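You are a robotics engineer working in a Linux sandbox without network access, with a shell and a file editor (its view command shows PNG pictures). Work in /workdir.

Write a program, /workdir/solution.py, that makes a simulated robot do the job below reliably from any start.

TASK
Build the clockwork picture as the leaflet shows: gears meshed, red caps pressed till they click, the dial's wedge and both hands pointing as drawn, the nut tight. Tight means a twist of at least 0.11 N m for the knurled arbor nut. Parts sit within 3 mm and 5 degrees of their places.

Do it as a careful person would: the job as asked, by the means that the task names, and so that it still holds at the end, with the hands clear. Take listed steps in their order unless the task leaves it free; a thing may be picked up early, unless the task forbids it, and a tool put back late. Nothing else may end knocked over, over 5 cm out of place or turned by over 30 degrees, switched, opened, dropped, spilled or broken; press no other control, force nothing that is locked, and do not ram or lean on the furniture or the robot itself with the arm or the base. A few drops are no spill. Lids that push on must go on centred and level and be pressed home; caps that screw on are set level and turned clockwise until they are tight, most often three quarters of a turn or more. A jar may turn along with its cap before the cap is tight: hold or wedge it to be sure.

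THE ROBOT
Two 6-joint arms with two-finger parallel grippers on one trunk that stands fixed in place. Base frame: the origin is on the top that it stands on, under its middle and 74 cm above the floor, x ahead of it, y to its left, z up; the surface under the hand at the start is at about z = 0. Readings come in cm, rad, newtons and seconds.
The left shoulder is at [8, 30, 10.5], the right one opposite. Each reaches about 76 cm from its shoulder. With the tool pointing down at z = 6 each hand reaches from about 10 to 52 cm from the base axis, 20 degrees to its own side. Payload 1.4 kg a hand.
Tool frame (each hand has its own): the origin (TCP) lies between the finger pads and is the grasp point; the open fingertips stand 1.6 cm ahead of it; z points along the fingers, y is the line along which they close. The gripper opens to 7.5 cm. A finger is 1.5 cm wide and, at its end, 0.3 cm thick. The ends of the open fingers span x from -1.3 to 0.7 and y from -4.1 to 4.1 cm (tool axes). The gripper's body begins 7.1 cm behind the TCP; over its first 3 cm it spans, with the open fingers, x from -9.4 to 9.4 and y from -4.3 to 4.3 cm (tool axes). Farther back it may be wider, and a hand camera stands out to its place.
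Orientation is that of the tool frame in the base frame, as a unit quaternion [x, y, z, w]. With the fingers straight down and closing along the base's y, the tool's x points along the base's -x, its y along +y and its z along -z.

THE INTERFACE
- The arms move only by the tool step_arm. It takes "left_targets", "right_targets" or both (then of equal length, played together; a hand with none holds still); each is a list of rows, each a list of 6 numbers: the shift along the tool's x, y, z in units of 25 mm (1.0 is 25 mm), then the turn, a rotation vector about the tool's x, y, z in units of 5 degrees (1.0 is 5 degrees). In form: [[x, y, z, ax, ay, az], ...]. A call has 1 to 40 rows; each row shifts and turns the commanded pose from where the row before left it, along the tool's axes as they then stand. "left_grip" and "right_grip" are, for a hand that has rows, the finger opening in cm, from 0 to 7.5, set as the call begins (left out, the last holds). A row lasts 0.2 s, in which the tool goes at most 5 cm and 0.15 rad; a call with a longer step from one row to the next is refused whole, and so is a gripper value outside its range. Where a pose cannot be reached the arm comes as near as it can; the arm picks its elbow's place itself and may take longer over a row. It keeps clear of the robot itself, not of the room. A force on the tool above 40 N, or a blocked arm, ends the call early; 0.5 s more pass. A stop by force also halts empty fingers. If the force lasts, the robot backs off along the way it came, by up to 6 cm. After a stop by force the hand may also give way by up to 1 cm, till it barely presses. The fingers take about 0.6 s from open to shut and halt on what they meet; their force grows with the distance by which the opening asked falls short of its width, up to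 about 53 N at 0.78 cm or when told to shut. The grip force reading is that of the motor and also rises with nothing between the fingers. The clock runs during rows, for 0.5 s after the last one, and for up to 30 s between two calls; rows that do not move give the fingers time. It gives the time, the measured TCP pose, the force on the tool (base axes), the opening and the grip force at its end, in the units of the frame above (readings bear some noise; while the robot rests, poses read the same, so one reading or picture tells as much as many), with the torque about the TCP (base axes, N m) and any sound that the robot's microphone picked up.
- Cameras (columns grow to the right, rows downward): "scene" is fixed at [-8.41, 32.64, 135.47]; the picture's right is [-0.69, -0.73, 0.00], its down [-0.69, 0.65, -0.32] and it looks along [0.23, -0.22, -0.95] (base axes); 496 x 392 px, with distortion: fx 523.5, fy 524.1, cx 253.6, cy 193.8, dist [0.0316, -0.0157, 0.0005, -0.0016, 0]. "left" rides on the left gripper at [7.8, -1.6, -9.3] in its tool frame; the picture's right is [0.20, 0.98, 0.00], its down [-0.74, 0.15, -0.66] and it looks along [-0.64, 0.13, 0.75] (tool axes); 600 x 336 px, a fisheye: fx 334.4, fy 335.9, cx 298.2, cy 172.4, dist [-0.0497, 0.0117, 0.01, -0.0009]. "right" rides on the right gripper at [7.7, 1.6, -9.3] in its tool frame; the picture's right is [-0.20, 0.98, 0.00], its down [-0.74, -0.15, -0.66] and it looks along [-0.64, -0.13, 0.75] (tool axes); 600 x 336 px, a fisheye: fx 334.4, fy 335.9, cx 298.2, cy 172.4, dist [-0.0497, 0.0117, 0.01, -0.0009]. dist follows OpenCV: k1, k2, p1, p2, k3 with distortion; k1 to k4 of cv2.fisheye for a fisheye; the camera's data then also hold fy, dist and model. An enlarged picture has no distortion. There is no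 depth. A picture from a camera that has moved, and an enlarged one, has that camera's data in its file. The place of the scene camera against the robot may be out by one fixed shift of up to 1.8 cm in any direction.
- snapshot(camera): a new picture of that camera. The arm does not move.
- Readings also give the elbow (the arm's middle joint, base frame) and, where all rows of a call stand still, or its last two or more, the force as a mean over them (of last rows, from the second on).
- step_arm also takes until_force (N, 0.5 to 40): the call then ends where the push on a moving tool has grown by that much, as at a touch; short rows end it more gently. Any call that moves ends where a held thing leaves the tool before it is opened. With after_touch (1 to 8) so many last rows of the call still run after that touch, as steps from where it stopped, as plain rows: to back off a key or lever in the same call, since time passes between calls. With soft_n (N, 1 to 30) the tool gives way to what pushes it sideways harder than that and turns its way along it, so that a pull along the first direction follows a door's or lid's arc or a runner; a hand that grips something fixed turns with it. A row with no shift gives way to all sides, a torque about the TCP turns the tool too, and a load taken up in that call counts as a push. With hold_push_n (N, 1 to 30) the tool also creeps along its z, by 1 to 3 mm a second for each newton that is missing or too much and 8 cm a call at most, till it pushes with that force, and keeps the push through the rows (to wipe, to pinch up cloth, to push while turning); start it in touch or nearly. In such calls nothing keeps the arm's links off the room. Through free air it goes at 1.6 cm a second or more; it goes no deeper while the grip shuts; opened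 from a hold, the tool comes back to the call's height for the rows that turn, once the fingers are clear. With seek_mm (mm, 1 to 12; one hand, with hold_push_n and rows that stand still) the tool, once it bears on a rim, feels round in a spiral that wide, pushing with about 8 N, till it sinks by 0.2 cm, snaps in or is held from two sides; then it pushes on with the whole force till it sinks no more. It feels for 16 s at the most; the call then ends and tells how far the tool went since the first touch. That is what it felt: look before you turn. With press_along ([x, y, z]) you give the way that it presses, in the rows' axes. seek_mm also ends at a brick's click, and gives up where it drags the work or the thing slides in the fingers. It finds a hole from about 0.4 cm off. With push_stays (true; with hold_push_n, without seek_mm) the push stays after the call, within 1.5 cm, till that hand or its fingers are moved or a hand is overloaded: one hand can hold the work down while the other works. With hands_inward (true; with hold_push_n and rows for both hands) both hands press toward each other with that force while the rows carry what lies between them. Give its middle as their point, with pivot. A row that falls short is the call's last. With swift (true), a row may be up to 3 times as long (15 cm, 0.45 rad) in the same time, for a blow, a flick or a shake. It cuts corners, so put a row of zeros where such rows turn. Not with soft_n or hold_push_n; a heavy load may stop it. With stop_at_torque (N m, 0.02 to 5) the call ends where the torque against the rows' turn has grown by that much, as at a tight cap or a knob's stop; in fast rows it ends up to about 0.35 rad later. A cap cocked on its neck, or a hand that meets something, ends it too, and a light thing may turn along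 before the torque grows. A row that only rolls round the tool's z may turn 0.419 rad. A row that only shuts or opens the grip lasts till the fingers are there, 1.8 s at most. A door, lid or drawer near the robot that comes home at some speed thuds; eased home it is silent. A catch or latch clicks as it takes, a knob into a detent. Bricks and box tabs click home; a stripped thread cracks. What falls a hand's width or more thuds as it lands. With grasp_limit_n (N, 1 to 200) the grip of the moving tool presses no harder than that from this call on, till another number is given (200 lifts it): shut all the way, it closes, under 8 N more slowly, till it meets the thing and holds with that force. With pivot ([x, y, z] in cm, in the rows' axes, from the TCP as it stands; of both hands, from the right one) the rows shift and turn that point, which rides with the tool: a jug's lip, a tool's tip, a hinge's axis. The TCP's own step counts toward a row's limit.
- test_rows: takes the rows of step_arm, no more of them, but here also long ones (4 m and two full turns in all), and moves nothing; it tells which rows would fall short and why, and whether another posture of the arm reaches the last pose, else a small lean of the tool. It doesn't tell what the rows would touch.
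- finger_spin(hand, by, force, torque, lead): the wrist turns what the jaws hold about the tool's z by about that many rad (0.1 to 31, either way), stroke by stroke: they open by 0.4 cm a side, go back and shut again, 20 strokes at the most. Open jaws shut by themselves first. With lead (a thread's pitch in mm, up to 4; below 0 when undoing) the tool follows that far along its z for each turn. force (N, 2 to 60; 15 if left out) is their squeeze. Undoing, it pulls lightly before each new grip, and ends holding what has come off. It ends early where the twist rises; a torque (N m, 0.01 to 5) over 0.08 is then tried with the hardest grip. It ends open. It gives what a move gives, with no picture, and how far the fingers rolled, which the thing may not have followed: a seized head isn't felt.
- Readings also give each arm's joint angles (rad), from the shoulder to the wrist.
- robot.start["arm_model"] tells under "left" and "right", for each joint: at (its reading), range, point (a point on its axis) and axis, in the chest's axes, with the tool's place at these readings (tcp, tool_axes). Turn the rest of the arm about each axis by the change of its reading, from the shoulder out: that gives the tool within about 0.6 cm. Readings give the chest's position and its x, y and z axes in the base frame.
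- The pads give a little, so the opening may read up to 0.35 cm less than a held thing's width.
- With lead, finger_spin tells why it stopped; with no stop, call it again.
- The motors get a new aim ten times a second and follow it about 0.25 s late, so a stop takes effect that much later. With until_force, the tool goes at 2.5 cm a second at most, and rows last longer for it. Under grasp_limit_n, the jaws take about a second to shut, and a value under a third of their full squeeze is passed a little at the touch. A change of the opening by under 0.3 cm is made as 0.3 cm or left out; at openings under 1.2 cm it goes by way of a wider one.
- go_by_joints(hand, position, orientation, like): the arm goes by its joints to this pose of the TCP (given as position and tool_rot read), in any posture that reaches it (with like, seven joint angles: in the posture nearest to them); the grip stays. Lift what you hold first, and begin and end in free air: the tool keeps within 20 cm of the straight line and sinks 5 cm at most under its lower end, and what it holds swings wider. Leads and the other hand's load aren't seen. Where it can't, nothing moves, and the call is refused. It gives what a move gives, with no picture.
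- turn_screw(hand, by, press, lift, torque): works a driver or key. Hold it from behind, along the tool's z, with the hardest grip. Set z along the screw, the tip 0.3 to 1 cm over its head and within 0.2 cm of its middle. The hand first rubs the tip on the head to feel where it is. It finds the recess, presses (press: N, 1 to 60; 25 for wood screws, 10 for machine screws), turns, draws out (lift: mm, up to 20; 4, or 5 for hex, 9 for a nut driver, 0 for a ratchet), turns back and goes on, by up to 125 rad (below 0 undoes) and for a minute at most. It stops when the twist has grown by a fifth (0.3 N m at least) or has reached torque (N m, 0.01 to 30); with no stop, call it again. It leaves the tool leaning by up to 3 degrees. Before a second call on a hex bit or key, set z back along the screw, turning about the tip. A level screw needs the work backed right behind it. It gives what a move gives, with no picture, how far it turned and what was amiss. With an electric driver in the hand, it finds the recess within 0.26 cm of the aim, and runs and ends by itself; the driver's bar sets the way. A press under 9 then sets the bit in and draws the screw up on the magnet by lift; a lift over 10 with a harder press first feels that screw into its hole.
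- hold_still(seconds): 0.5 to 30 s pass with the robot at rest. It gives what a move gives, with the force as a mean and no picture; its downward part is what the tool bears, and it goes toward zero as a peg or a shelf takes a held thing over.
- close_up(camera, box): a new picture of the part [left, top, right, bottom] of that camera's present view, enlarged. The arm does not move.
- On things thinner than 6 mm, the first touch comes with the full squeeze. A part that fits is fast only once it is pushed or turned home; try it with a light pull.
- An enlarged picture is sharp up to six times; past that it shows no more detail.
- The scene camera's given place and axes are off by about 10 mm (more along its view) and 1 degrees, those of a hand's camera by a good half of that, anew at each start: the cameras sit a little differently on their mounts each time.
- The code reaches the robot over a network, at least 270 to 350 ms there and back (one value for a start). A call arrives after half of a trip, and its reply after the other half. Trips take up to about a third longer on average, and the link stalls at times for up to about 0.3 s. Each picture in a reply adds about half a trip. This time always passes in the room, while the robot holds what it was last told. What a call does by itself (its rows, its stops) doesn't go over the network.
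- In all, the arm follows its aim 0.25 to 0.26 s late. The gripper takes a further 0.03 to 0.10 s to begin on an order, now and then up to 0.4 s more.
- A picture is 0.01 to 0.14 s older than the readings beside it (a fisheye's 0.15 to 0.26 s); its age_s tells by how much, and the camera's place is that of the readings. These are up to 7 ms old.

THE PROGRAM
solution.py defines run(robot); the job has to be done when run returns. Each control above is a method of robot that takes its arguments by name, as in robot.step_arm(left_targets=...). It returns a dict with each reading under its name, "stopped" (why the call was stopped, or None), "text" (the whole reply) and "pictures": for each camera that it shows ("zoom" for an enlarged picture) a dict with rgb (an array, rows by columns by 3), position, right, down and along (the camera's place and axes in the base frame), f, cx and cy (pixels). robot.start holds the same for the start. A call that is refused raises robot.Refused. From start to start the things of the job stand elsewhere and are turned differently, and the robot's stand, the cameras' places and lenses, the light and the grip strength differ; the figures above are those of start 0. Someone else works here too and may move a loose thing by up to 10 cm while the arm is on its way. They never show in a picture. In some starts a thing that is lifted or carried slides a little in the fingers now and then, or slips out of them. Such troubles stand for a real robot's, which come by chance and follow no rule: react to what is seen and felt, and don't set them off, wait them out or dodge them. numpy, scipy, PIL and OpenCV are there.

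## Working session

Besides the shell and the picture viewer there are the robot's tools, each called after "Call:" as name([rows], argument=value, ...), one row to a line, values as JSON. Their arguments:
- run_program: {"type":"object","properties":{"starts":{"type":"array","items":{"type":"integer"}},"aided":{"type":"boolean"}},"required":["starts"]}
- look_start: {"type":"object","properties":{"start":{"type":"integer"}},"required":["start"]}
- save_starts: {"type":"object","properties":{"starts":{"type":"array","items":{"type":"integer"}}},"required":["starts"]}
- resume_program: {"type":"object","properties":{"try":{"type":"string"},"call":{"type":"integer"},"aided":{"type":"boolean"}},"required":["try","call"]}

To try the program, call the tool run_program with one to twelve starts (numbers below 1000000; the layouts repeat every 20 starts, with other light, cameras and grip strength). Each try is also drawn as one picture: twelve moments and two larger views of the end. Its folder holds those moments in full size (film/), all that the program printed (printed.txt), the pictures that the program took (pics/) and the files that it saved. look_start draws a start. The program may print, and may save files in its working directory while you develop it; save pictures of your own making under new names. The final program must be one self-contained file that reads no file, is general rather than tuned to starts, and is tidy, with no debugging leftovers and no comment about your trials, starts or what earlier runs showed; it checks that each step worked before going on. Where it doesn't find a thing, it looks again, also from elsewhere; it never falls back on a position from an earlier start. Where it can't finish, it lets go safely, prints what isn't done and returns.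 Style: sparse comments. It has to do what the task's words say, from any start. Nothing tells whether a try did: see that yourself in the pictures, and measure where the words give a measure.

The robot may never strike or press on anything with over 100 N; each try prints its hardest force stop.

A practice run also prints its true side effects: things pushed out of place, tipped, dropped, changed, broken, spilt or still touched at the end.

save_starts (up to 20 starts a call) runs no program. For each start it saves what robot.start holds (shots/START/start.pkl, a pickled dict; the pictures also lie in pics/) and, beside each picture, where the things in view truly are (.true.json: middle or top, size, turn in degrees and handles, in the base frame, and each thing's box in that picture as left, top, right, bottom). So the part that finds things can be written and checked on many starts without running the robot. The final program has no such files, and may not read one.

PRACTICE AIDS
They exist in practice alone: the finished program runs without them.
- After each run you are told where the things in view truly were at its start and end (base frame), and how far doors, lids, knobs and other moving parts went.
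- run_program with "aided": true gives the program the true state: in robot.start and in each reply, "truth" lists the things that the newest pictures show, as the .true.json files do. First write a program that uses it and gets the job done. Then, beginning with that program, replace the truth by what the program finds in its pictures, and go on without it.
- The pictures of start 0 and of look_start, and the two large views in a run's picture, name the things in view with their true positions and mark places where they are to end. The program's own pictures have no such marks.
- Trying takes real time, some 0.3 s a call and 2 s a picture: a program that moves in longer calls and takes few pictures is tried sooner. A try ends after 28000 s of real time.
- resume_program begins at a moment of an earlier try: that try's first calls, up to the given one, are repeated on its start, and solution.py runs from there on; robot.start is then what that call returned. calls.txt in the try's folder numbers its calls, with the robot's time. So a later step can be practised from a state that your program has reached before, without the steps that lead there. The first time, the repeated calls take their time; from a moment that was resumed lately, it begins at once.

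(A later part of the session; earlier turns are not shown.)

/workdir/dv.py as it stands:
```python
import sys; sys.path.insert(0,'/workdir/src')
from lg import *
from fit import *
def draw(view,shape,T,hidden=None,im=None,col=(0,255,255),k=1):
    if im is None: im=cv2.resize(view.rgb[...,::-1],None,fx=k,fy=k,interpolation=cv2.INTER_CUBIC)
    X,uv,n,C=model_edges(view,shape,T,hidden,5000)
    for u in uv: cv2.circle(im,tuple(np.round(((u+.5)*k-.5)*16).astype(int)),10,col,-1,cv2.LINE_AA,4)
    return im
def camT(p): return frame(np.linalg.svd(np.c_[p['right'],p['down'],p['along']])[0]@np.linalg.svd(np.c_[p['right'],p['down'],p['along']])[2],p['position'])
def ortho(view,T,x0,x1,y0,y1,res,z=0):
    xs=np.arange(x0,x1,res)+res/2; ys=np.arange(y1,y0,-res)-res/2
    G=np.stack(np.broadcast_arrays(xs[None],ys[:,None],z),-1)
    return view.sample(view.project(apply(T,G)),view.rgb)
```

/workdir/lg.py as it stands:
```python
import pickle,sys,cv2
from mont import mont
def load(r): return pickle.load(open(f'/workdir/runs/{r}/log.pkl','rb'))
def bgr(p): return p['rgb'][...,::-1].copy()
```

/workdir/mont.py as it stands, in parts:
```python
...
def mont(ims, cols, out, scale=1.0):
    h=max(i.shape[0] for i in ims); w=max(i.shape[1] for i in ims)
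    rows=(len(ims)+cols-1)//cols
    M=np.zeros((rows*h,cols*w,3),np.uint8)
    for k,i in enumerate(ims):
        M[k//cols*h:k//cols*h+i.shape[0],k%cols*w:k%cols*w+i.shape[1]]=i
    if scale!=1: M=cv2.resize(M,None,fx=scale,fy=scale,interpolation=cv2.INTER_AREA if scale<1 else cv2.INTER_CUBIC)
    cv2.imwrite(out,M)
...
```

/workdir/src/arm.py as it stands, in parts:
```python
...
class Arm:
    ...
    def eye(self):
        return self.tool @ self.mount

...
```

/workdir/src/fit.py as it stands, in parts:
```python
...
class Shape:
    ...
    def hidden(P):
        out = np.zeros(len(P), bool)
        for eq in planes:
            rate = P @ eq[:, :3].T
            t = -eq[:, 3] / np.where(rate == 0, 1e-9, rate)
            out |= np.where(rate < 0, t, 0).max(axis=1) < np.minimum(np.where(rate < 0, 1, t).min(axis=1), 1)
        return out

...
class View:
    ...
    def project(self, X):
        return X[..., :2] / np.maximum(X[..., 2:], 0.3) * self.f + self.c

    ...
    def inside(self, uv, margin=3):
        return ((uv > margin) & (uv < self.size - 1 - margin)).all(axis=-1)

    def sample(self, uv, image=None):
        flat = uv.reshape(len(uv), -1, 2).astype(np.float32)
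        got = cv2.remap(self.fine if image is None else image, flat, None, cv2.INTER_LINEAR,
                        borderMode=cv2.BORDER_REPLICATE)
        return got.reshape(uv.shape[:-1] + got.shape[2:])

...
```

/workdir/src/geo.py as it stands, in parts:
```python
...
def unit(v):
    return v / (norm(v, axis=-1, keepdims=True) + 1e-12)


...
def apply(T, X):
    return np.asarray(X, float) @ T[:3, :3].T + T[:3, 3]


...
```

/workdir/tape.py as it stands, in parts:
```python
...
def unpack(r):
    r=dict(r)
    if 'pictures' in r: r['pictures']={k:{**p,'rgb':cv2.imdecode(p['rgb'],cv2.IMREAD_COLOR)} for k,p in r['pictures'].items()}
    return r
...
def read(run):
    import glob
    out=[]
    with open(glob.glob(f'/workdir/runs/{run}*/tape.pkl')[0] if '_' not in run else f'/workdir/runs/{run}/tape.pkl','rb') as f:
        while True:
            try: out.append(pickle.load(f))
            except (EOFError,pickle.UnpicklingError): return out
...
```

Call:
run_program(starts=[100,101,102,103,104,105,106,110,113,116], aided=true)

```text
start 100: the program crashed; ended at 18 s after 15 calls; force stops 0; side effects: none; picture: runs/009_start100/film.png
truly, at the start (base frame, cm): painted slate with axles middle [29.1, 0.2, 2.6], turned -87.0 degrees; brass gear wheel middle [40.3, 30.7, 1.2], turned 85.0 degrees; silver gear wheel middle [17.0, 32.1, 0.8], turned 179.0 degrees; copper gear wheel middle [40.1, 40.7, 1.2], turned -28.0 degrees; black gear wheel middle [24.3, 24.3, 1.4], turned -26.0 degrees; blue gear wheel middle [24.3, 37.0, 1.4], turned -90.0 degrees; clock dial middle [30.1, -18.4, 1.1], turned 172.0 degrees; black hour hand middle [28.3, -41.8, 1.1], turned 130.0 degrees; blue minute hand middle [38.7, -38.8, 1.4], turned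 103.0 degrees; red axle cap middle [20.7, -32.8, 1.3], turned 103.0 degrees; red axle cap middle [17.2, -41.9, 0.7], turned 66.0 degrees; red axle cap middle [40.2, -32.0, 0.7], turned -179.0 degrees; red axle cap middle [27.9, -29.1, 1.3], turned -169.0 degrees; red axle cap middle [36.9, -26.7, 1.3], turned 95.0 degrees; knurled arbor nut middle [39.9, -18.7, 0.7], turned -147.0 degrees; gear wheel board middle [29.5, 29.5, 0.3], turned -90.0 degrees
truly, at the end (base frame, cm): painted slate with axles middle [29.1, 0.2, 2.6], turned -87.0 degrees; brass gear wheel middle [40.3, 30.7, 1.2], turned 85.0 degrees; silver gear wheel middle [17.0, 32.1, 0.8], turned 179.0 degrees; copper gear wheel middle [40.1, 40.7, 1.2], turned -28.0 degrees; black gear wheel middle [24.3, 24.3, 1.4], turned -26.0 degrees; blue gear wheel middle [24.3, 37.0, 1.4], turned -90.0 degrees; clock dial middle [30.1, -18.4, 1.1], turned 172.0 degrees; black hour hand middle [28.3, -41.8, 1.1], turned 130.0 degrees; blue minute hand middle [38.7, -38.8, 1.4], turned 103.0 degrees; red axle cap middle [20.7, -32.8, 1.3], turned 103.0 degrees; red axle cap middle [17.2, -41.9, 0.7], turned 66.0 degrees; red axle cap middle [40.2, -32.0, 0.7], turned -179.0 degrees; red axle cap middle [27.9, -29.1, 1.3], turned -169.0 degrees; red axle cap middle [36.9, -26.7, 1.3], turned 95.0 degrees; knurled arbor nut middle [39.9, -18.7, 0.7], turned -147.0 degrees; rumpled yellow t-shirt middle [24.0, 57.4, 2.8], its own corners (two of the hem, then the upper outer ends) [[17.7, 59.2, 0.2], [20.6, 50.5, 0.2], [23.6, 47.8, 0.1], [19.6, 65.6, 0.1]], the middle of its top edge [33.9, 55.3, 0.2], 20% lying open
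Traceback (most recent call last):
  File "solution.py", line 20, in run
    done.append(t['centre']); a.zoom(apply(inv(a.eye),t['centre']),max(t['size'])/2+2); print('ZOOM',robot.n,t['name'],t['centre'],t['yaw'],t['tilt'])
                                                                       ~^^^^^^^^
KeyError: 'size'

start 101: the program ran to its end; ended at 42 s after 36 calls; force stops 0; side effects: none; picture: runs/009_start101/film.png
truly, at the start (base frame, cm): painted slate with axles middle [26.1, 14.4, 2.6], turned 170.0 degrees; brass gear wheel middle [38.0, 48.3, 1.4], turned -104.0 degrees; silver gear wheel middle [25.6, 41.7, 1.4], turned 5.0 degrees; copper gear wheel middle [25.1, 30.4, 1.4], turned -105.0 degrees; black gear wheel middle [39.5, 35.3, 1.3], turned -111.0 degrees; blue gear wheel middle [16.6, 48.2, 0.8], turned -116.0 degrees; clock dial middle [34.0, -6.7, 1.0], turned 98.0 degrees; black hour hand middle [33.4, -26.2, 1.1], turned -91.0 degrees; blue minute hand middle [28.0, -19.0, 1.1], turned 64.0 degrees; red axle cap middle [27.8, -8.6, 1.3], turned -136.0 degrees; red axle cap middle [18.7, -23.1, 0.7], turned 84.0 degrees; red axle cap middle [20.4, -7.3, 1.3], turned 90.0 degrees; red axle cap middle [29.0, -27.9, 1.3], turned -68.0 degrees; red axle cap middle [18.7, -30.7, 0.7], turned 150.0 degrees; knurled arbor nut middle [38.3, -22.8, 1.2], turned 88.0 degrees; gear wheel board middle [29.5, 39.5, 0.3], turned -90.0 degrees
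truly, at the end (base frame, cm): painted slate with axles middle [26.1, 14.4, 2.6], turned 170.0 degrees; brass gear wheel middle [38.0, 48.3, 1.4], turned -104.0 degrees; silver gear wheel middle [25.6, 41.7, 1.4], turned 5.0 degrees; copper gear wheel middle [25.1, 30.4, 1.4], turned -105.0 degrees; black gear wheel middle [39.5, 35.3, 1.3], turned -111.0 degrees; clock dial middle [34.0, -6.7, 1.0], turned 98.0 degrees; black hour hand middle [33.4, -26.2, 1.1], turned -91.0 degrees; blue minute hand middle [28.0, -19.0, 1.1], turned 64.0 degrees; red axle cap middle [27.8, -8.6, 1.3], turned -136.0 degrees; red axle cap middle [18.7, -23.1, 0.7], turned 84.0 degrees; red axle cap middle [20.4, -7.3, 1.3], turned 90.0 degrees; red axle cap middle [29.0, -27.9, 1.3], turned -68.0 degrees; red axle cap middle [18.7, -30.7, 0.7], turned 150.0 degrees; knurled arbor nut middle [38.3, -22.8, 1.2], turned 88.0 degrees; napkin middle [25.0, -45.3, 2.0], its own corners [[24.1, -36.5, 0.1], [22.7, -43.5, 0.6], [24.0, -55.7, 0.1], [33.1, -39.4, 0.1]], 24% lying open; gear wheel board middle [29.5, 39.5, 0.3], turned -90.0 degrees

start 102: the program ran to its end; ended at 39 s after 36 calls; force stops 0; side effects: none; picture: runs/009_start102/film.png
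truly, at the start (base frame, cm): painted slate with axles middle [31.5, -0.6, 2.6], turned 169.0 degrees; brass gear wheel middle [38.8, 32.0, 1.4], turned -90.0 degrees; silver gear wheel middle [19.3, 33.0, 0.8], turned 147.0 degrees; copper gear wheel middle [30.7, 15.3, 1.4], turned 177.0 degrees; black gear wheel middle [24.2, 15.9, 1.2], turned 93.0 degrees; blue gear wheel middle [27.4, 33.3, 1.4], turned 95.0 degrees; clock dial middle [38.4, -22.1, 1.0], turned 177.0 degrees; black hour hand middle [41.3, -35.8, 1.1], turned 179.0 degrees; blue minute hand middle [26.0, -39.6, 1.1], turned 160.0 degrees; red axle cap middle [44.4, -44.5, 0.7], turned -54.0 degrees; red axle cap middle [21.6, -24.5, 0.7], turned 29.0 degrees; red axle cap middle [30.2, -40.4, 1.3], turned 31.0 degrees; red axle cap middle [32.0, -34.7, 1.3], turned 40.0 degrees; red axle cap middle [27.7, -33.8, 1.3], turned 15.0 degrees; knurled arbor nut middle [35.9, -48.3, 1.0], turned -175.0 degrees; gear wheel board middle [34.5, 24.5, 0.3], turned -90.0 degrees
truly, at the end (base frame, cm): painted slate with axles middle [31.5, -0.6, 2.6], turned 169.0 degrees; brass gear wheel middle [38.8, 32.0, 1.4], turned -90.0 degrees; silver gear wheel middle [19.3, 33.0, 0.8], turned 147.0 degrees; copper gear wheel middle [30.7, 15.3, 1.4], turned 177.0 degrees; black gear wheel middle [24.2, 15.9, 1.2], turned 93.0 degrees; blue gear wheel middle [27.4, 33.3, 1.4], turned 95.0 degrees; clock dial middle [38.4, -22.1, 1.0], turned 177.0 degrees; black hour hand middle [41.3, -35.8, 1.1], turned 179.0 degrees; blue minute hand middle [26.0, -39.6, 1.1], turned 160.0 degrees; red axle cap middle [44.4, -44.5, 0.7], turned -54.0 degrees; red axle cap middle [21.6, -24.5, 0.7], turned 29.0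 degrees; red axle cap middle [30.2, -40.4, 1.3], turned 31.0 degrees; red axle cap middle [32.0, -34.7, 1.3], turned 40.0 degrees; red axle cap middle [27.7, -33.8, 1.3], turned 15.0 degrees; knurled arbor nut middle [35.9, -48.3, 1.0], turned -175.0 degrees; rumpled yellow t-shirt middle [29.0, 52.4, 2.8], its own corners (two of the hem, then the upper outer ends) [[22.7, 54.2, 0.2], [25.6, 45.5, 0.2], [28.6, 42.8, 0.1], [24.6, 60.6, 0.1]], the middle of its top edge [38.9, 50.3, 0.2], 20% lying open

start 103: the program ran to its end; ended at 40 s after 36 calls; force stops 0; side effects: none; picture: runs/009_start103/film.png
truly, at the start (base frame, cm): painted slate with axles middle [24.2, 14.4, 2.6], turned -88.0 degrees; brass gear wheel middle [31.0, 52.7, 1.4], turned -117.0 degrees; silver gear wheel middle [8.4, 49.7, 0.8], turned 21.0 degrees; copper gear wheel middle [21.8, 35.2, 1.4], turned -69.0 degrees; black gear wheel middle [29.5, 37.2, 1.4], turned -124.0 degrees; blue gear wheel middle [19.6, 49.5, 1.4], turned 88.0 degrees; clock dial middle [27.9, -8.2, 1.1], turned 165.0 degrees; black hour hand middle [22.1, -19.4, 1.1], turned 102.0 degrees; blue minute hand middle [28.8, -17.7, 1.1], turned 70.0 degrees; red axle cap middle [20.4, -14.5, 1.3], turned 9.0 degrees; red axle cap middle [15.6, -13.2, 1.3], turned 43.0 degrees; red axle cap middle [31.8, -28.2, 0.7], turned -176.0 degrees; red axle cap middle [22.5, -25.9, 1.3], turned -135.0 degrees; red axle cap middle [21.7, -10.0, 1.3], turned -111.0 degrees; knurled arbor nut middle [34.9, -11.2, 0.7], turned 63.0 degrees; clockwork leaflet middle [49.7, 16.3, 13.3], turned -87.0 degrees
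truly, at the end (base frame, cm): painted slate with axles middle [24.2, 14.4, 2.6], turned -88.0 degrees; brass gear wheel middle [31.0, 52.7, 1.4], turned -117.0 degrees; silver gear wheel middle [8.4, 49.7, 0.8], turned 21.0 degrees; copper gear wheel middle [21.8, 35.2, 1.4], turned -69.0 degrees; black gear wheel middle [29.5, 37.2, 1.4], turned -124.0 degrees; blue gear wheel middle [19.6, 49.5, 1.4], turned 88.0 degrees; clock dial middle [27.9, -8.2, 1.1], turned 165.0 degrees; black hour hand middle [22.1, -19.4, 1.1], turned 102.0 degrees; blue minute hand middle [28.8, -17.7, 1.1], turned 70.0 degrees; red axle cap middle [20.4, -14.5, 1.3], turned 9.0 degrees; red axle cap middle [15.6, -13.2, 1.3], turned 43.0 degrees; red axle cap middle [31.8, -28.2, 0.7], turned -176.0 degrees; red axle cap middle [22.5, -25.9, 1.3], turned -135.0 degrees; red axle cap middle [21.7, -10.0, 1.3], turned -111.0 degrees; knurled arbor nut middle [34.9, -11.2, 0.7], turned 63.0 degrees; napkin middle [20.0, -40.3, 2.0], its own corners [[19.1, -31.5, 0.1], [17.7, -38.5, 0.6], [19.0, -50.7, 0.1], [28.1, -34.4, 0.1]], 24% lying open

start 104: the program ran to its end; ended at 43 s after 36 calls; force stops 0; side effects: none; picture: runs/009_start104/film.png
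truly, at the start (base frame, cm): painted slate with axles middle [29.6, 10.4, 2.6], turned -97.0 degrees; brass gear wheel middle [35.3, 44.9, 1.4], turned 29.0 degrees; silver gear wheel middle [16.4, 45.7, 0.8], turned 64.0 degrees; copper gear wheel middle [29.1, 31.5, 1.4], turned -104.0 degrees; black gear wheel middle [37.8, 35.4, 1.4], turned 180.0 degrees; blue gear wheel middle [25.8, 40.6, 1.4], turned 4.0 degrees; clock dial middle [38.7, -30.9, 0.9], turned 27.0 degrees; black hour hand middle [26.7, -22.2, 1.1], turned -1.0 degrees; blue minute hand middle [19.0, -20.3, 1.1], turned 170.0 degrees; red axle cap middle [25.6, -29.6, 1.3], turned -102.0 degrees; red axle cap middle [28.0, -8.3, 1.3], turned 126.0 degrees; red axle cap middle [19.2, -33.8, 0.7], turned -21.0 degrees; red axle cap middle [16.8, -10.3, 0.7], turned -84.0 degrees; red axle cap middle [30.8, -18.0, 1.3], turned -17.0 degrees; knurled arbor nut middle [37.6, -10.3, 1.2], turned -158.0 degrees; gear wheel board middle [29.5, 39.5, 0.3], turned -90.0 degrees
truly, at the end (base frame, cm): painted slate with axles middle [29.6, 10.4, 2.6], turned -97.0 degrees; brass gear wheel middle [35.3, 44.9, 1.4], turned 29.0 degrees; silver gear wheel middle [16.4, 45.7, 0.8], turned 64.0 degrees; copper gear wheel middle [29.1, 31.5, 1.4], turned -104.0 degrees; black gear wheel middle [37.8, 35.4, 1.4], turned 180.0 degrees; blue gear wheel middle [25.8, 40.6, 1.4], turned 4.0 degrees; clock dial middle [38.7, -30.9, 0.9], turned 27.0 degrees; black hour hand middle [26.7, -22.2, 1.1], turned -1.0 degrees; blue minute hand middle [19.0, -20.3, 1.1], turned 170.0 degrees; red axle cap middle [25.6, -29.6, 1.3], turned -102.0 degrees; red axle cap middle [28.0, -8.3, 1.3], turned 126.0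 degrees; red axle cap middle [19.2, -33.8, 0.7], turned -21.0 degrees; red axle cap middle [16.8, -10.3, 0.7], turned -84.0 degrees; napkin middle [25.0, -45.3, 2.0], its own corners [[24.1, -36.5, 0.1], [22.7, -43.5, 0.6], [24.0, -55.7, 0.1], [33.1, -39.4, 0.1]], 24% lying open; gear wheel board middle [29.5, 39.5, 0.3], turned -90.0 degrees; rumpled yellow t-shirt middle [24.0, 67.4, 2.8], its own corners (two of the hem, then the upper outer ends) [[17.7, 69.2, 0.2], [20.6, 60.5, 0.2], [23.6, 57.8, 0.1], [19.6, 75.6, 0.1]], the middle of its top edge [33.9, 65.3, 0.2], 20% lying open

start 105: the program ran to its end; ended at 41 s after 36 calls; force stops 0; side effects: none; picture: runs/009_start105/film.png
truly, at the start (base frame, cm): painted slate with axles middle [26.6, 0.8, 2.6], turned -173.0 degrees; brass gear wheel middle [45.5, 41.6, 1.2], turned -142.0 degrees; silver gear wheel middle [21.4, 38.2, 0.8], turned 74.0 degrees; copper gear wheel middle [31.4, 21.6, 1.3], turned 15.0 degrees; black gear wheel middle [36.1, 47.7, 1.2], turned -34.0 degrees; blue gear wheel middle [29.5, 34.0, 1.4], turned -178.0 degrees; clock dial middle [35.9, -16.1, 1.1], turned 59.0 degrees; black hour hand middle [28.7, -28.6, 1.1], turned 165.0 degrees; blue minute hand middle [39.7, -24.3, 1.1], turned 49.0 degrees; red axle cap middle [24.3, -16.1, 1.0], turned -141.0 degrees; red axle cap middle [44.8, -24.3, 0.7], turned -106.0 degrees; red axle cap middle [40.2, -35.3, 1.3], turned 55.0 degrees; red axle cap middle [45.2, -14.4, 0.7], turned -97.0 degrees; red axle cap middle [36.7, -40.8, 0.8], turned -13.0 degrees; knurled arbor nut middle [33.0, -32.9, 1.2], turned -144.0 degrees; clock parts board middle [34.5, -24.5, 0.3], turned -90.0 degrees
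truly, at the end (base frame, cm): painted slate with axles middle [26.6, 0.8, 2.6], turned -173.0 degrees; brass gear wheel middle [45.5, 41.6, 1.2], turned -142.0 degrees; silver gear wheel middle [21.4, 38.2, 0.8], turned 74.0 degrees; copper gear wheel middle [31.4, 21.6, 1.3], turned 15.0 degrees; black gear wheel middle [36.1, 47.7, 1.2], turned -34.0 degrees; blue gear wheel middle [29.5, 34.0, 1.4], turned -178.0 degrees; clock dial middle [35.9, -16.1, 1.1], turned 59.0 degrees; black hour hand middle [28.7, -28.6, 1.1], turned 165.0 degrees; blue minute hand middle [39.7, -24.3, 1.1], turned 49.0 degrees; red axle cap middle [44.8, -24.3, 0.7], turned -106.0 degrees; red axle cap middle [40.2, -35.3, 1.3], turned 55.0 degrees; red axle cap middle [36.7, -40.8, 0.8], turned -13.0 degrees; knurled arbor nut middle [33.0, -32.9, 1.2], turned -144.0 degrees; napkin middle [30.0, -50.3, 2.0], its own corners [[29.1, -41.5, 0.1], [27.7, -48.5, 0.6], [29.0, -60.7, 0.1], [38.1, -44.4, 0.1]], 24% lying open; rumpled yellow t-shirt middle [29.0, 62.4, 2.8], its own corners (two of the hem, then the upper outer ends) [[22.7, 64.2, 0.2], [25.6, 55.5, 0.2], [28.6, 52.8, 0.1], [24.6, 70.6, 0.1]], the middle of its top edge [38.9, 60.3, 0.2], 20% lying open; gear wheel board middle [34.5, 34.5, 0.3], turned -90.0 degrees

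start 106: the program ran to its end; ended at 41 s after 36 calls; force stops 0; side effects: none; picture: runs/009_start106/film.png
truly, at the start (base frame, cm): painted slate with axles middle [21.5, 5.0, 2.6], turned 2.0 degrees; brass gear wheel middle [34.6, 47.0, 1.3], turned 29.0 degrees; silver gear wheel middle [20.6, 35.6, 1.4], turned -81.0 degrees; copper gear wheel middle [28.1, 34.4, 1.4], turned -105.0 degrees; black gear wheel middle [19.9, 22.8, 1.3], turned -4.0 degrees; blue gear wheel middle [21.8, 43.3, 1.4], turned 158.0 degrees; clock dial middle [28.2, -20.4, 1.1], turned 104.0 degrees; black hour hand middle [19.5, -29.2, 1.1], turned -76.0 degrees; blue minute hand middle [21.4, -12.1, 1.1], turned -75.0 degrees; red axle cap middle [20.0, -18.4, 1.3], turned 102.0 degrees; red axle cap middle [33.4, -33.8, 1.3], turned 126.0 degrees; red axle cap middle [13.1, -20.3, 0.7], turned -81.0 degrees; red axle cap middle [34.6, -23.9, 1.3], turned -170.0 degrees; red axle cap middle [25.0, -27.8, 1.3], turned 172.0 degrees; knurled arbor nut middle [17.5, -33.6, 1.2], turned 143.0 degrees; clockwork leaflet middle [48.6, -7.1, 13.3], turned -91.0 degrees
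truly, at the end (base frame, cm): painted slate with axles middle [21.5, 5.0, 2.6], turned 2.0 degrees; brass gear wheel middle [34.6, 47.0, 1.3], turned 29.0 degrees; silver gear wheel middle [20.6, 35.6, 1.4], turned -81.0 degrees; copper gear wheel middle [28.1, 34.4, 1.4], turned -105.0 degrees; black gear wheel middle [19.9, 22.8, 1.3], turned -4.0 degrees; blue gear wheel middle [21.8, 43.3, 1.4], turned 158.0 degrees; clock dial middle [28.2, -20.4, 1.1], turned 104.0 degrees; black hour hand middle [19.5, -29.2, 1.1], turned -76.0 degrees; blue minute hand middle [21.4, -12.1, 1.1], turned -75.0 degrees; red axle cap middle [20.0, -18.4, 1.3], turned 102.0 degrees; red axle cap middle [33.4, -33.8, 1.3], turned 126.0 degrees; red axle cap middle [13.1, -20.3, 0.7], turned -81.0 degrees; red axle cap middle [34.6, -23.9, 1.3], turned -170.0 degrees; red axle cap middle [25.0, -27.8, 1.3], turned 172.0 degrees; knurled arbor nut middle [17.5, -33.6, 1.2], turned 143.0 degrees; napkin middle [20.0, -50.3, 2.0], its own corners [[19.1, -41.5, 0.1], [17.7, -48.5, 0.6], [19.0, -60.7, 0.1], [28.1, -44.4, 0.1]], 24% lying open

start 110: the program ran to its end; ended at 40 s after 36 calls; force stops 0; side effects: none; picture: runs/009_start110/film.png
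truly, at the start (base frame, cm): painted slate with axles middle [31.4, 12.8, 2.6], turned 6.0 degrees; brass gear wheel middle [39.2, 47.3, 1.4], turned -92.0 degrees; silver gear wheel middle [30.3, 39.4, 1.4], turned -48.0 degrees; copper gear wheel middle [39.2, 30.2, 1.4], turned -92.0 degrees; black gear wheel middle [41.1, 39.6, 1.4], turned -9.0 degrees; blue gear wheel middle [13.1, 43.9, 0.8], turned -87.0 degrees; clock dial middle [36.2, -11.2, 1.1], turned 99.0 degrees; black hour hand middle [28.0, -15.7, 1.1], turned 110.0 degrees; blue minute hand middle [26.3, -6.9, 1.0], turned 178.0 degrees; red axle cap middle [29.8, -27.8, 1.3], turned -172.0 degrees; red axle cap middle [47.1, -18.7, 0.8], turned -63.0 degrees; red axle cap middle [25.6, -12.0, 1.3], turned 154.0 degrees; red axle cap middle [25.5, -28.0, 1.3], turned 130.0 degrees; knurled arbor nut middle [32.0, -32.5, 1.0], turned 157.0 degrees; gear wheel board middle [34.6, 40.0, 0.3], turned -92.0 degrees; clock parts board middle [34.5, -19.5, 0.3], turned -90.0 degrees
truly, at the end (base frame, cm): painted slate with axles middle [31.4, 12.8, 2.6], turned 6.0 degrees; brass gear wheel middle [39.2, 47.3, 1.4], turned -92.0 degrees; silver gear wheel middle [30.3, 39.4, 1.4], turned -48.0 degrees; copper gear wheel middle [39.2, 30.2, 1.4], turned -92.0 degrees; black gear wheel middle [41.1, 39.6, 1.4], turned -9.0 degrees; blue gear wheel middle [13.1, 43.9, 0.8], turned -87.0 degrees; clock dial middle [36.2, -11.2, 1.1], turned 99.0 degrees; black hour hand middle [28.0, -15.7, 1.1], turned 110.0 degrees; blue minute hand middle [26.3, -6.9, 1.0], turned 178.0 degrees; red axle cap middle [29.8, -27.8, 1.3], turned -172.0 degrees; red axle cap middle [23.7, -15.8, 0.7], turned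 -72.0 degrees; red axle cap middle [25.6, -12.0, 1.3], turned 154.0 degrees; red axle cap middle [25.5, -28.0, 1.3], turned 130.0 degrees; knurled arbor nut middle [32.0, -32.5, 1.0], turned 157.0 degrees; napkin middle [30.0, -45.3, 2.0], its own corners [[29.1, -36.5, 0.1], [27.7, -43.5, 0.6], [29.0, -55.7, 0.1], [38.1, -39.4, 0.1]], 24% lying open; rumpled yellow t-shirt middle [29.0, 67.4, 2.8], its own corners (two of the hem, then the upper outer ends) [[22.7, 69.2, 0.2], [25.6, 60.5, 0.2], [28.6, 57.8, 0.1], [24.6, 75.6, 0.1]], the middle of its top edge [38.9, 65.3, 0.2], 20% lying open

start 113: the program ran to its end; ended at 43 s after 36 calls; force stops 0; side effects: none; picture: runs/009_start113/film.png
truly, at the start (base frame, cm): painted slate with axles middle [32.2, 1.7, 2.6], turned -17.0 degrees; brass gear wheel middle [40.4, 45.5, 1.4], turned -3.0 degrees; silver gear wheel middle [30.8, 43.2, 1.4], turned 180.0 degrees; copper gear wheel middle [26.3, 32.9, 1.4], turned -102.0 degrees; black gear wheel middle [39.4, 33.5, 1.4], turned 100.0 degrees; blue gear wheel middle [22.3, 41.2, 0.8], turned 164.0 degrees; clock dial middle [28.3, -22.6, 1.1], turned -87.0 degrees; black hour hand middle [33.0, -35.1, 1.1], turned 141.0 degrees; blue minute hand middle [37.2, -17.2, 1.1], turned -150.0 degrees; red axle cap middle [23.9, -31.5, 0.7], turned 6.0 degrees; red axle cap middle [34.1, -23.9, 1.3], turned 42.0 degrees; red axle cap middle [45.2, -23.3, 0.7], turned 65.0 degrees; red axle cap middle [39.6, -34.7, 1.3], turned 12.0 degrees; red axle cap middle [25.0, -36.5, 1.3], turned 11.0 degrees; knurled arbor nut middle [30.3, -15.3, 1.2], turned -109.0 degrees; gear wheel board middle [34.5, 34.5, 0.3], turned -90.0 degrees
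truly, at the end (base frame, cm): painted slate with axles middle [32.2, 1.7, 2.6], turned -17.0 degrees; brass gear wheel middle [40.4, 45.5, 1.4], turned -3.0 degrees; silver gear wheel middle [30.8, 43.2, 1.4], turned 180.0 degrees; copper gear wheel middle [26.3, 32.9, 1.4], turned -102.0 degrees; black gear wheel middle [39.4, 33.5, 1.4], turned 100.0 degrees; blue gear wheel middle [22.3, 41.2, 0.8], turned 164.0 degrees; clock dial middle [28.3, -22.6, 1.1], turned -87.0 degrees; black hour hand middle [33.0, -35.1, 1.1], turned 141.0 degrees; blue minute hand middle [37.2, -17.2, 1.1], turned -150.0 degrees; red axle cap middle [23.9, -31.5, 0.7], turned 6.0 degrees; red axle cap middle [34.1, -23.9, 1.3], turned 42.0 degrees; red axle cap middle [45.2, -23.3, 0.7], turned 65.0 degrees; red axle cap middle [39.6, -34.7, 1.3], turned 12.0 degrees; red axle cap middle [25.0, -36.5, 1.3], turned 11.0 degrees; knurled arbor nut middle [30.3, -15.3, 1.2], turned -109.0 degrees; napkin middle [30.0, -50.3, 2.0], its own corners [[29.1, -41.5, 0.1], [27.7, -48.5, 0.6], [29.0, -60.7, 0.1], [38.1, -44.4, 0.1]], 24% lying open

start 116: the program ran to its end; ended at 43 s after 36 calls; force stops 0; side effects: none; picture: runs/009_start116/film.png
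truly, at the start (base frame, cm): painted slate with axles middle [29.5, 0.0, 2.6], turned -90.0 degrees; brass gear wheel middle [35.9, 30.4, 1.4], turned 157.0 degrees; silver gear wheel middle [15.8, 31.4, 0.8], turned -144.0 degrees; copper gear wheel middle [38.3, 19.1, 1.4], turned -161.0 degrees; black gear wheel middle [27.8, 22.3, 1.4], turned -104.0 degrees; blue gear wheel middle [24.3, 37.0, 1.4], turned -90.0 degrees; clock dial middle [33.6, -25.3, 1.1], turned -79.0 degrees; black hour hand middle [28.7, -40.2, 1.1], turned 140.0 degrees; blue minute hand middle [21.4, -38.1, 1.1], turned 23.0 degrees; red axle cap middle [29.4, -16.1, 0.7], turned -165.0 degrees; red axle cap middle [36.4, -16.6, 1.0], turned -170.0 degrees; red axle cap middle [26.1, -23.2, 1.3], turned 50.0 degrees; red axle cap middle [41.8, -38.4, 0.7], turned 106.0 degrees; red axle cap middle [23.7, -32.9, 1.3], turned 118.0 degrees; knurled arbor nut middle [28.4, -34.2, 1.2], turned 115.0 degrees; clock parts board middle [30.2, -29.6, 0.3], turned -93.0 degrees
truly, at the end (base frame, cm): painted slate with axles middle [29.5, 0.0, 2.6], turned -90.0 degrees; brass gear wheel middle [35.9, 30.4, 1.4], turned 157.0 degrees; silver gear wheel middle [15.8, 31.4, 0.8], turned -144.0 degrees; copper gear wheel middle [38.3, 19.1, 1.4], turned -161.0 degrees; black gear wheel middle [27.8, 22.3, 1.4], turned -104.0 degrees; blue gear wheel middle [24.3, 37.0, 1.4], turned -90.0 degrees; clock dial middle [33.6, -25.3, 1.1], turned -79.0 degrees; black hour hand middle [28.7, -40.2, 1.1], turned 140.0 degrees; blue minute hand middle [21.4, -38.1, 1.1], turned 23.0 degrees; red axle cap middle [29.4, -16.1, 0.7], turned -165.0 degrees; red axle cap middle [36.4, -16.6, 1.0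], turned -170.0 degrees; red axle cap middle [26.1, -23.2, 1.3], turned 50.0 degrees; red axle cap middle [41.8, -38.4, 0.7], turned 106.0 degrees; red axle cap middle [23.7, -32.9, 1.3], turned 118.0 degrees; knurled arbor nut middle [28.4, -34.2, 1.2], turned 115.0 degrees; rumpled yellow t-shirt middle [24.0, 57.4, 2.8], its own corners (two of the hem, then the upper outer ends) [[17.7, 59.2, 0.2], [20.6, 50.5, 0.2], [23.6, 47.8, 0.1], [19.6, 65.6, 0.1]], the middle of its top edge [33.9, 55.3, 0.2], 20% lying open
```

```bash
cd /workdir; grep -h fingers runs/009_*/log.txt | paste - - ; grep -h '^left\|^right' runs/009_start101/log.txt | cut -c1-90
cat > src/search.py <<'EOF'
from arm import *

CELL = 0.125


class Plan:
    """A wide picture laid flat on the table."""

    def __init__(self, view, eye, hidden, height=1.2):
        self.view, self.eye = view, eye
        middle = eye[:2, 3] + 10 * unit(eye[:2, 2])
        steps = np.arange(-28, 28, CELL)
        self.grid = np.stack(np.broadcast_arrays(middle[0] + steps[None], middle[1] + steps[:, None], height), -1)
        P = apply(inv(eye), self.grid)
        uv = view.project(P)
        covered = hidden(P[2::4, 2::4].reshape(-1, 3)).reshape(len(steps) // 4, -1).astype(np.uint8)
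        covered = cv2.resize(cv2.dilate(covered, np.ones((3, 3), np.uint8)), P.shape[1::-1]) > 0
        self.seen = view.inside(uv) & (P[..., 2] > 5) & ~covered
        self.rgb = view.sample(uv)
        grey = self.rgb[self.seen][::7]
        tint = np.log((grey[:, 0] + 5) / (grey[:, 2] + 5))
        plain = (tint > -0.15) & (tint < np.quantile(tint[tint > -0.15], 0.35)) & (grey.mean(1) > 50)
        self.white = np.median(grey[plain], axis=0)

    def balanced(self, rgb):
        return rgb * (TABLE / self.white).astype(np.float32)
EOF
cat > o_col.py <<'EOF'
from tape import *
from dv import *
from arm import *
import glob,re,collections
C=collections.defaultdict(list); ims=[]
for d in sorted(glob.glob('runs/009_*')):
    run=d[5:]; calls=read(run)
    for ln in open(d+'/log.txt'):
        if ln.startswith('ZOOM'):
            n=int(ln.split()[1]); name=ln.split(None,2)[2].split(' [')[0]; C[name].append(unpack(calls[n][2])['pictures']['zoom']['rgb'][...,::-1])
for k,v in C.items():
    if 'shirt' in k: continue
    v=v[::5] if 'cap' in k else v
    v=(v+[v[0]*0]*10)[:10]; ims+=[cv2.resize(i,(150,150),interpolation=cv2.INTER_AREA) for i in v]
mont(ims,10,'v/a.png')
EOF
python o_col.py
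```

```text
fingers 0.8540754792707936 [ 0.92 -0.28 -0.38]	fingers 0.8572255572828505 [-0.19 -0.31 -0.41]
fingers 0.8201273111763423 [-0.08  0.08 -0.07]	fingers 0.839946110956552 [-0.4  -0.02  0.39]
fingers 0.8056245221165306 [ 0.44  0.28 -0.17]	fingers 0.7977134692447032 [-0.02 -0.55 -0.49]
fingers 0.8036752754878123 [ 0.39  0.47 -0.45]	fingers 0.840887864712303 [-0.22 -0.33 -0.28]
fingers 0.824608057313022 [-0.26  0.8   0.82]	fingers 0.8697126233363222 [ 0.36 -0.4  -0.68]
fingers 0.8650456976963002 [-0.02  0.38 -0.67]	fingers 0.8416345344881274 [-0.05  0.28 -0.02]
fingers 0.8099150346872288 [-0.07  0.23  0.67]	fingers 0.8439983693132438 [ 0.6  -0.56 -0.29]
fingers 0.8163787386708105 [-0.6  -0.04 -0.34]	fingers 0.8361930290125013 [0.31 0.12 0.06]
fingers 0.8522670189788359 [ 0.61  0.02 -0.49]	fingers 0.8528725087550778 [ 0.32 -0.5   0.29]
fingers 0.8078656762743663 [-0.31  0.52 -0.14]	
left -45 (np.float64(0.13983675756982947), np.float64(0.0044419238963712875))
left -10 (np.float64(0.22892288584175613), np.float64(0.005454739566752312))
left 25 (np.float64(0.14422044889787247), np.float64(0.005803179728163125))
left 60 (np.float64(0.09987197879635469), np.float64(0.004914280497824608))
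right 50 (np.float64(0.078974807859369), np.float64(0.006604294917904518))
right 15 (np.float64(0.09813618270587143), np.float64(0.006822290361306099))
right -20 (np.float64(0.11243648765285873), np.float64(0.002896186841375468))
right -55 (np.float64(0.29640308291837864), np.float64(0.0004559214286288613))
```

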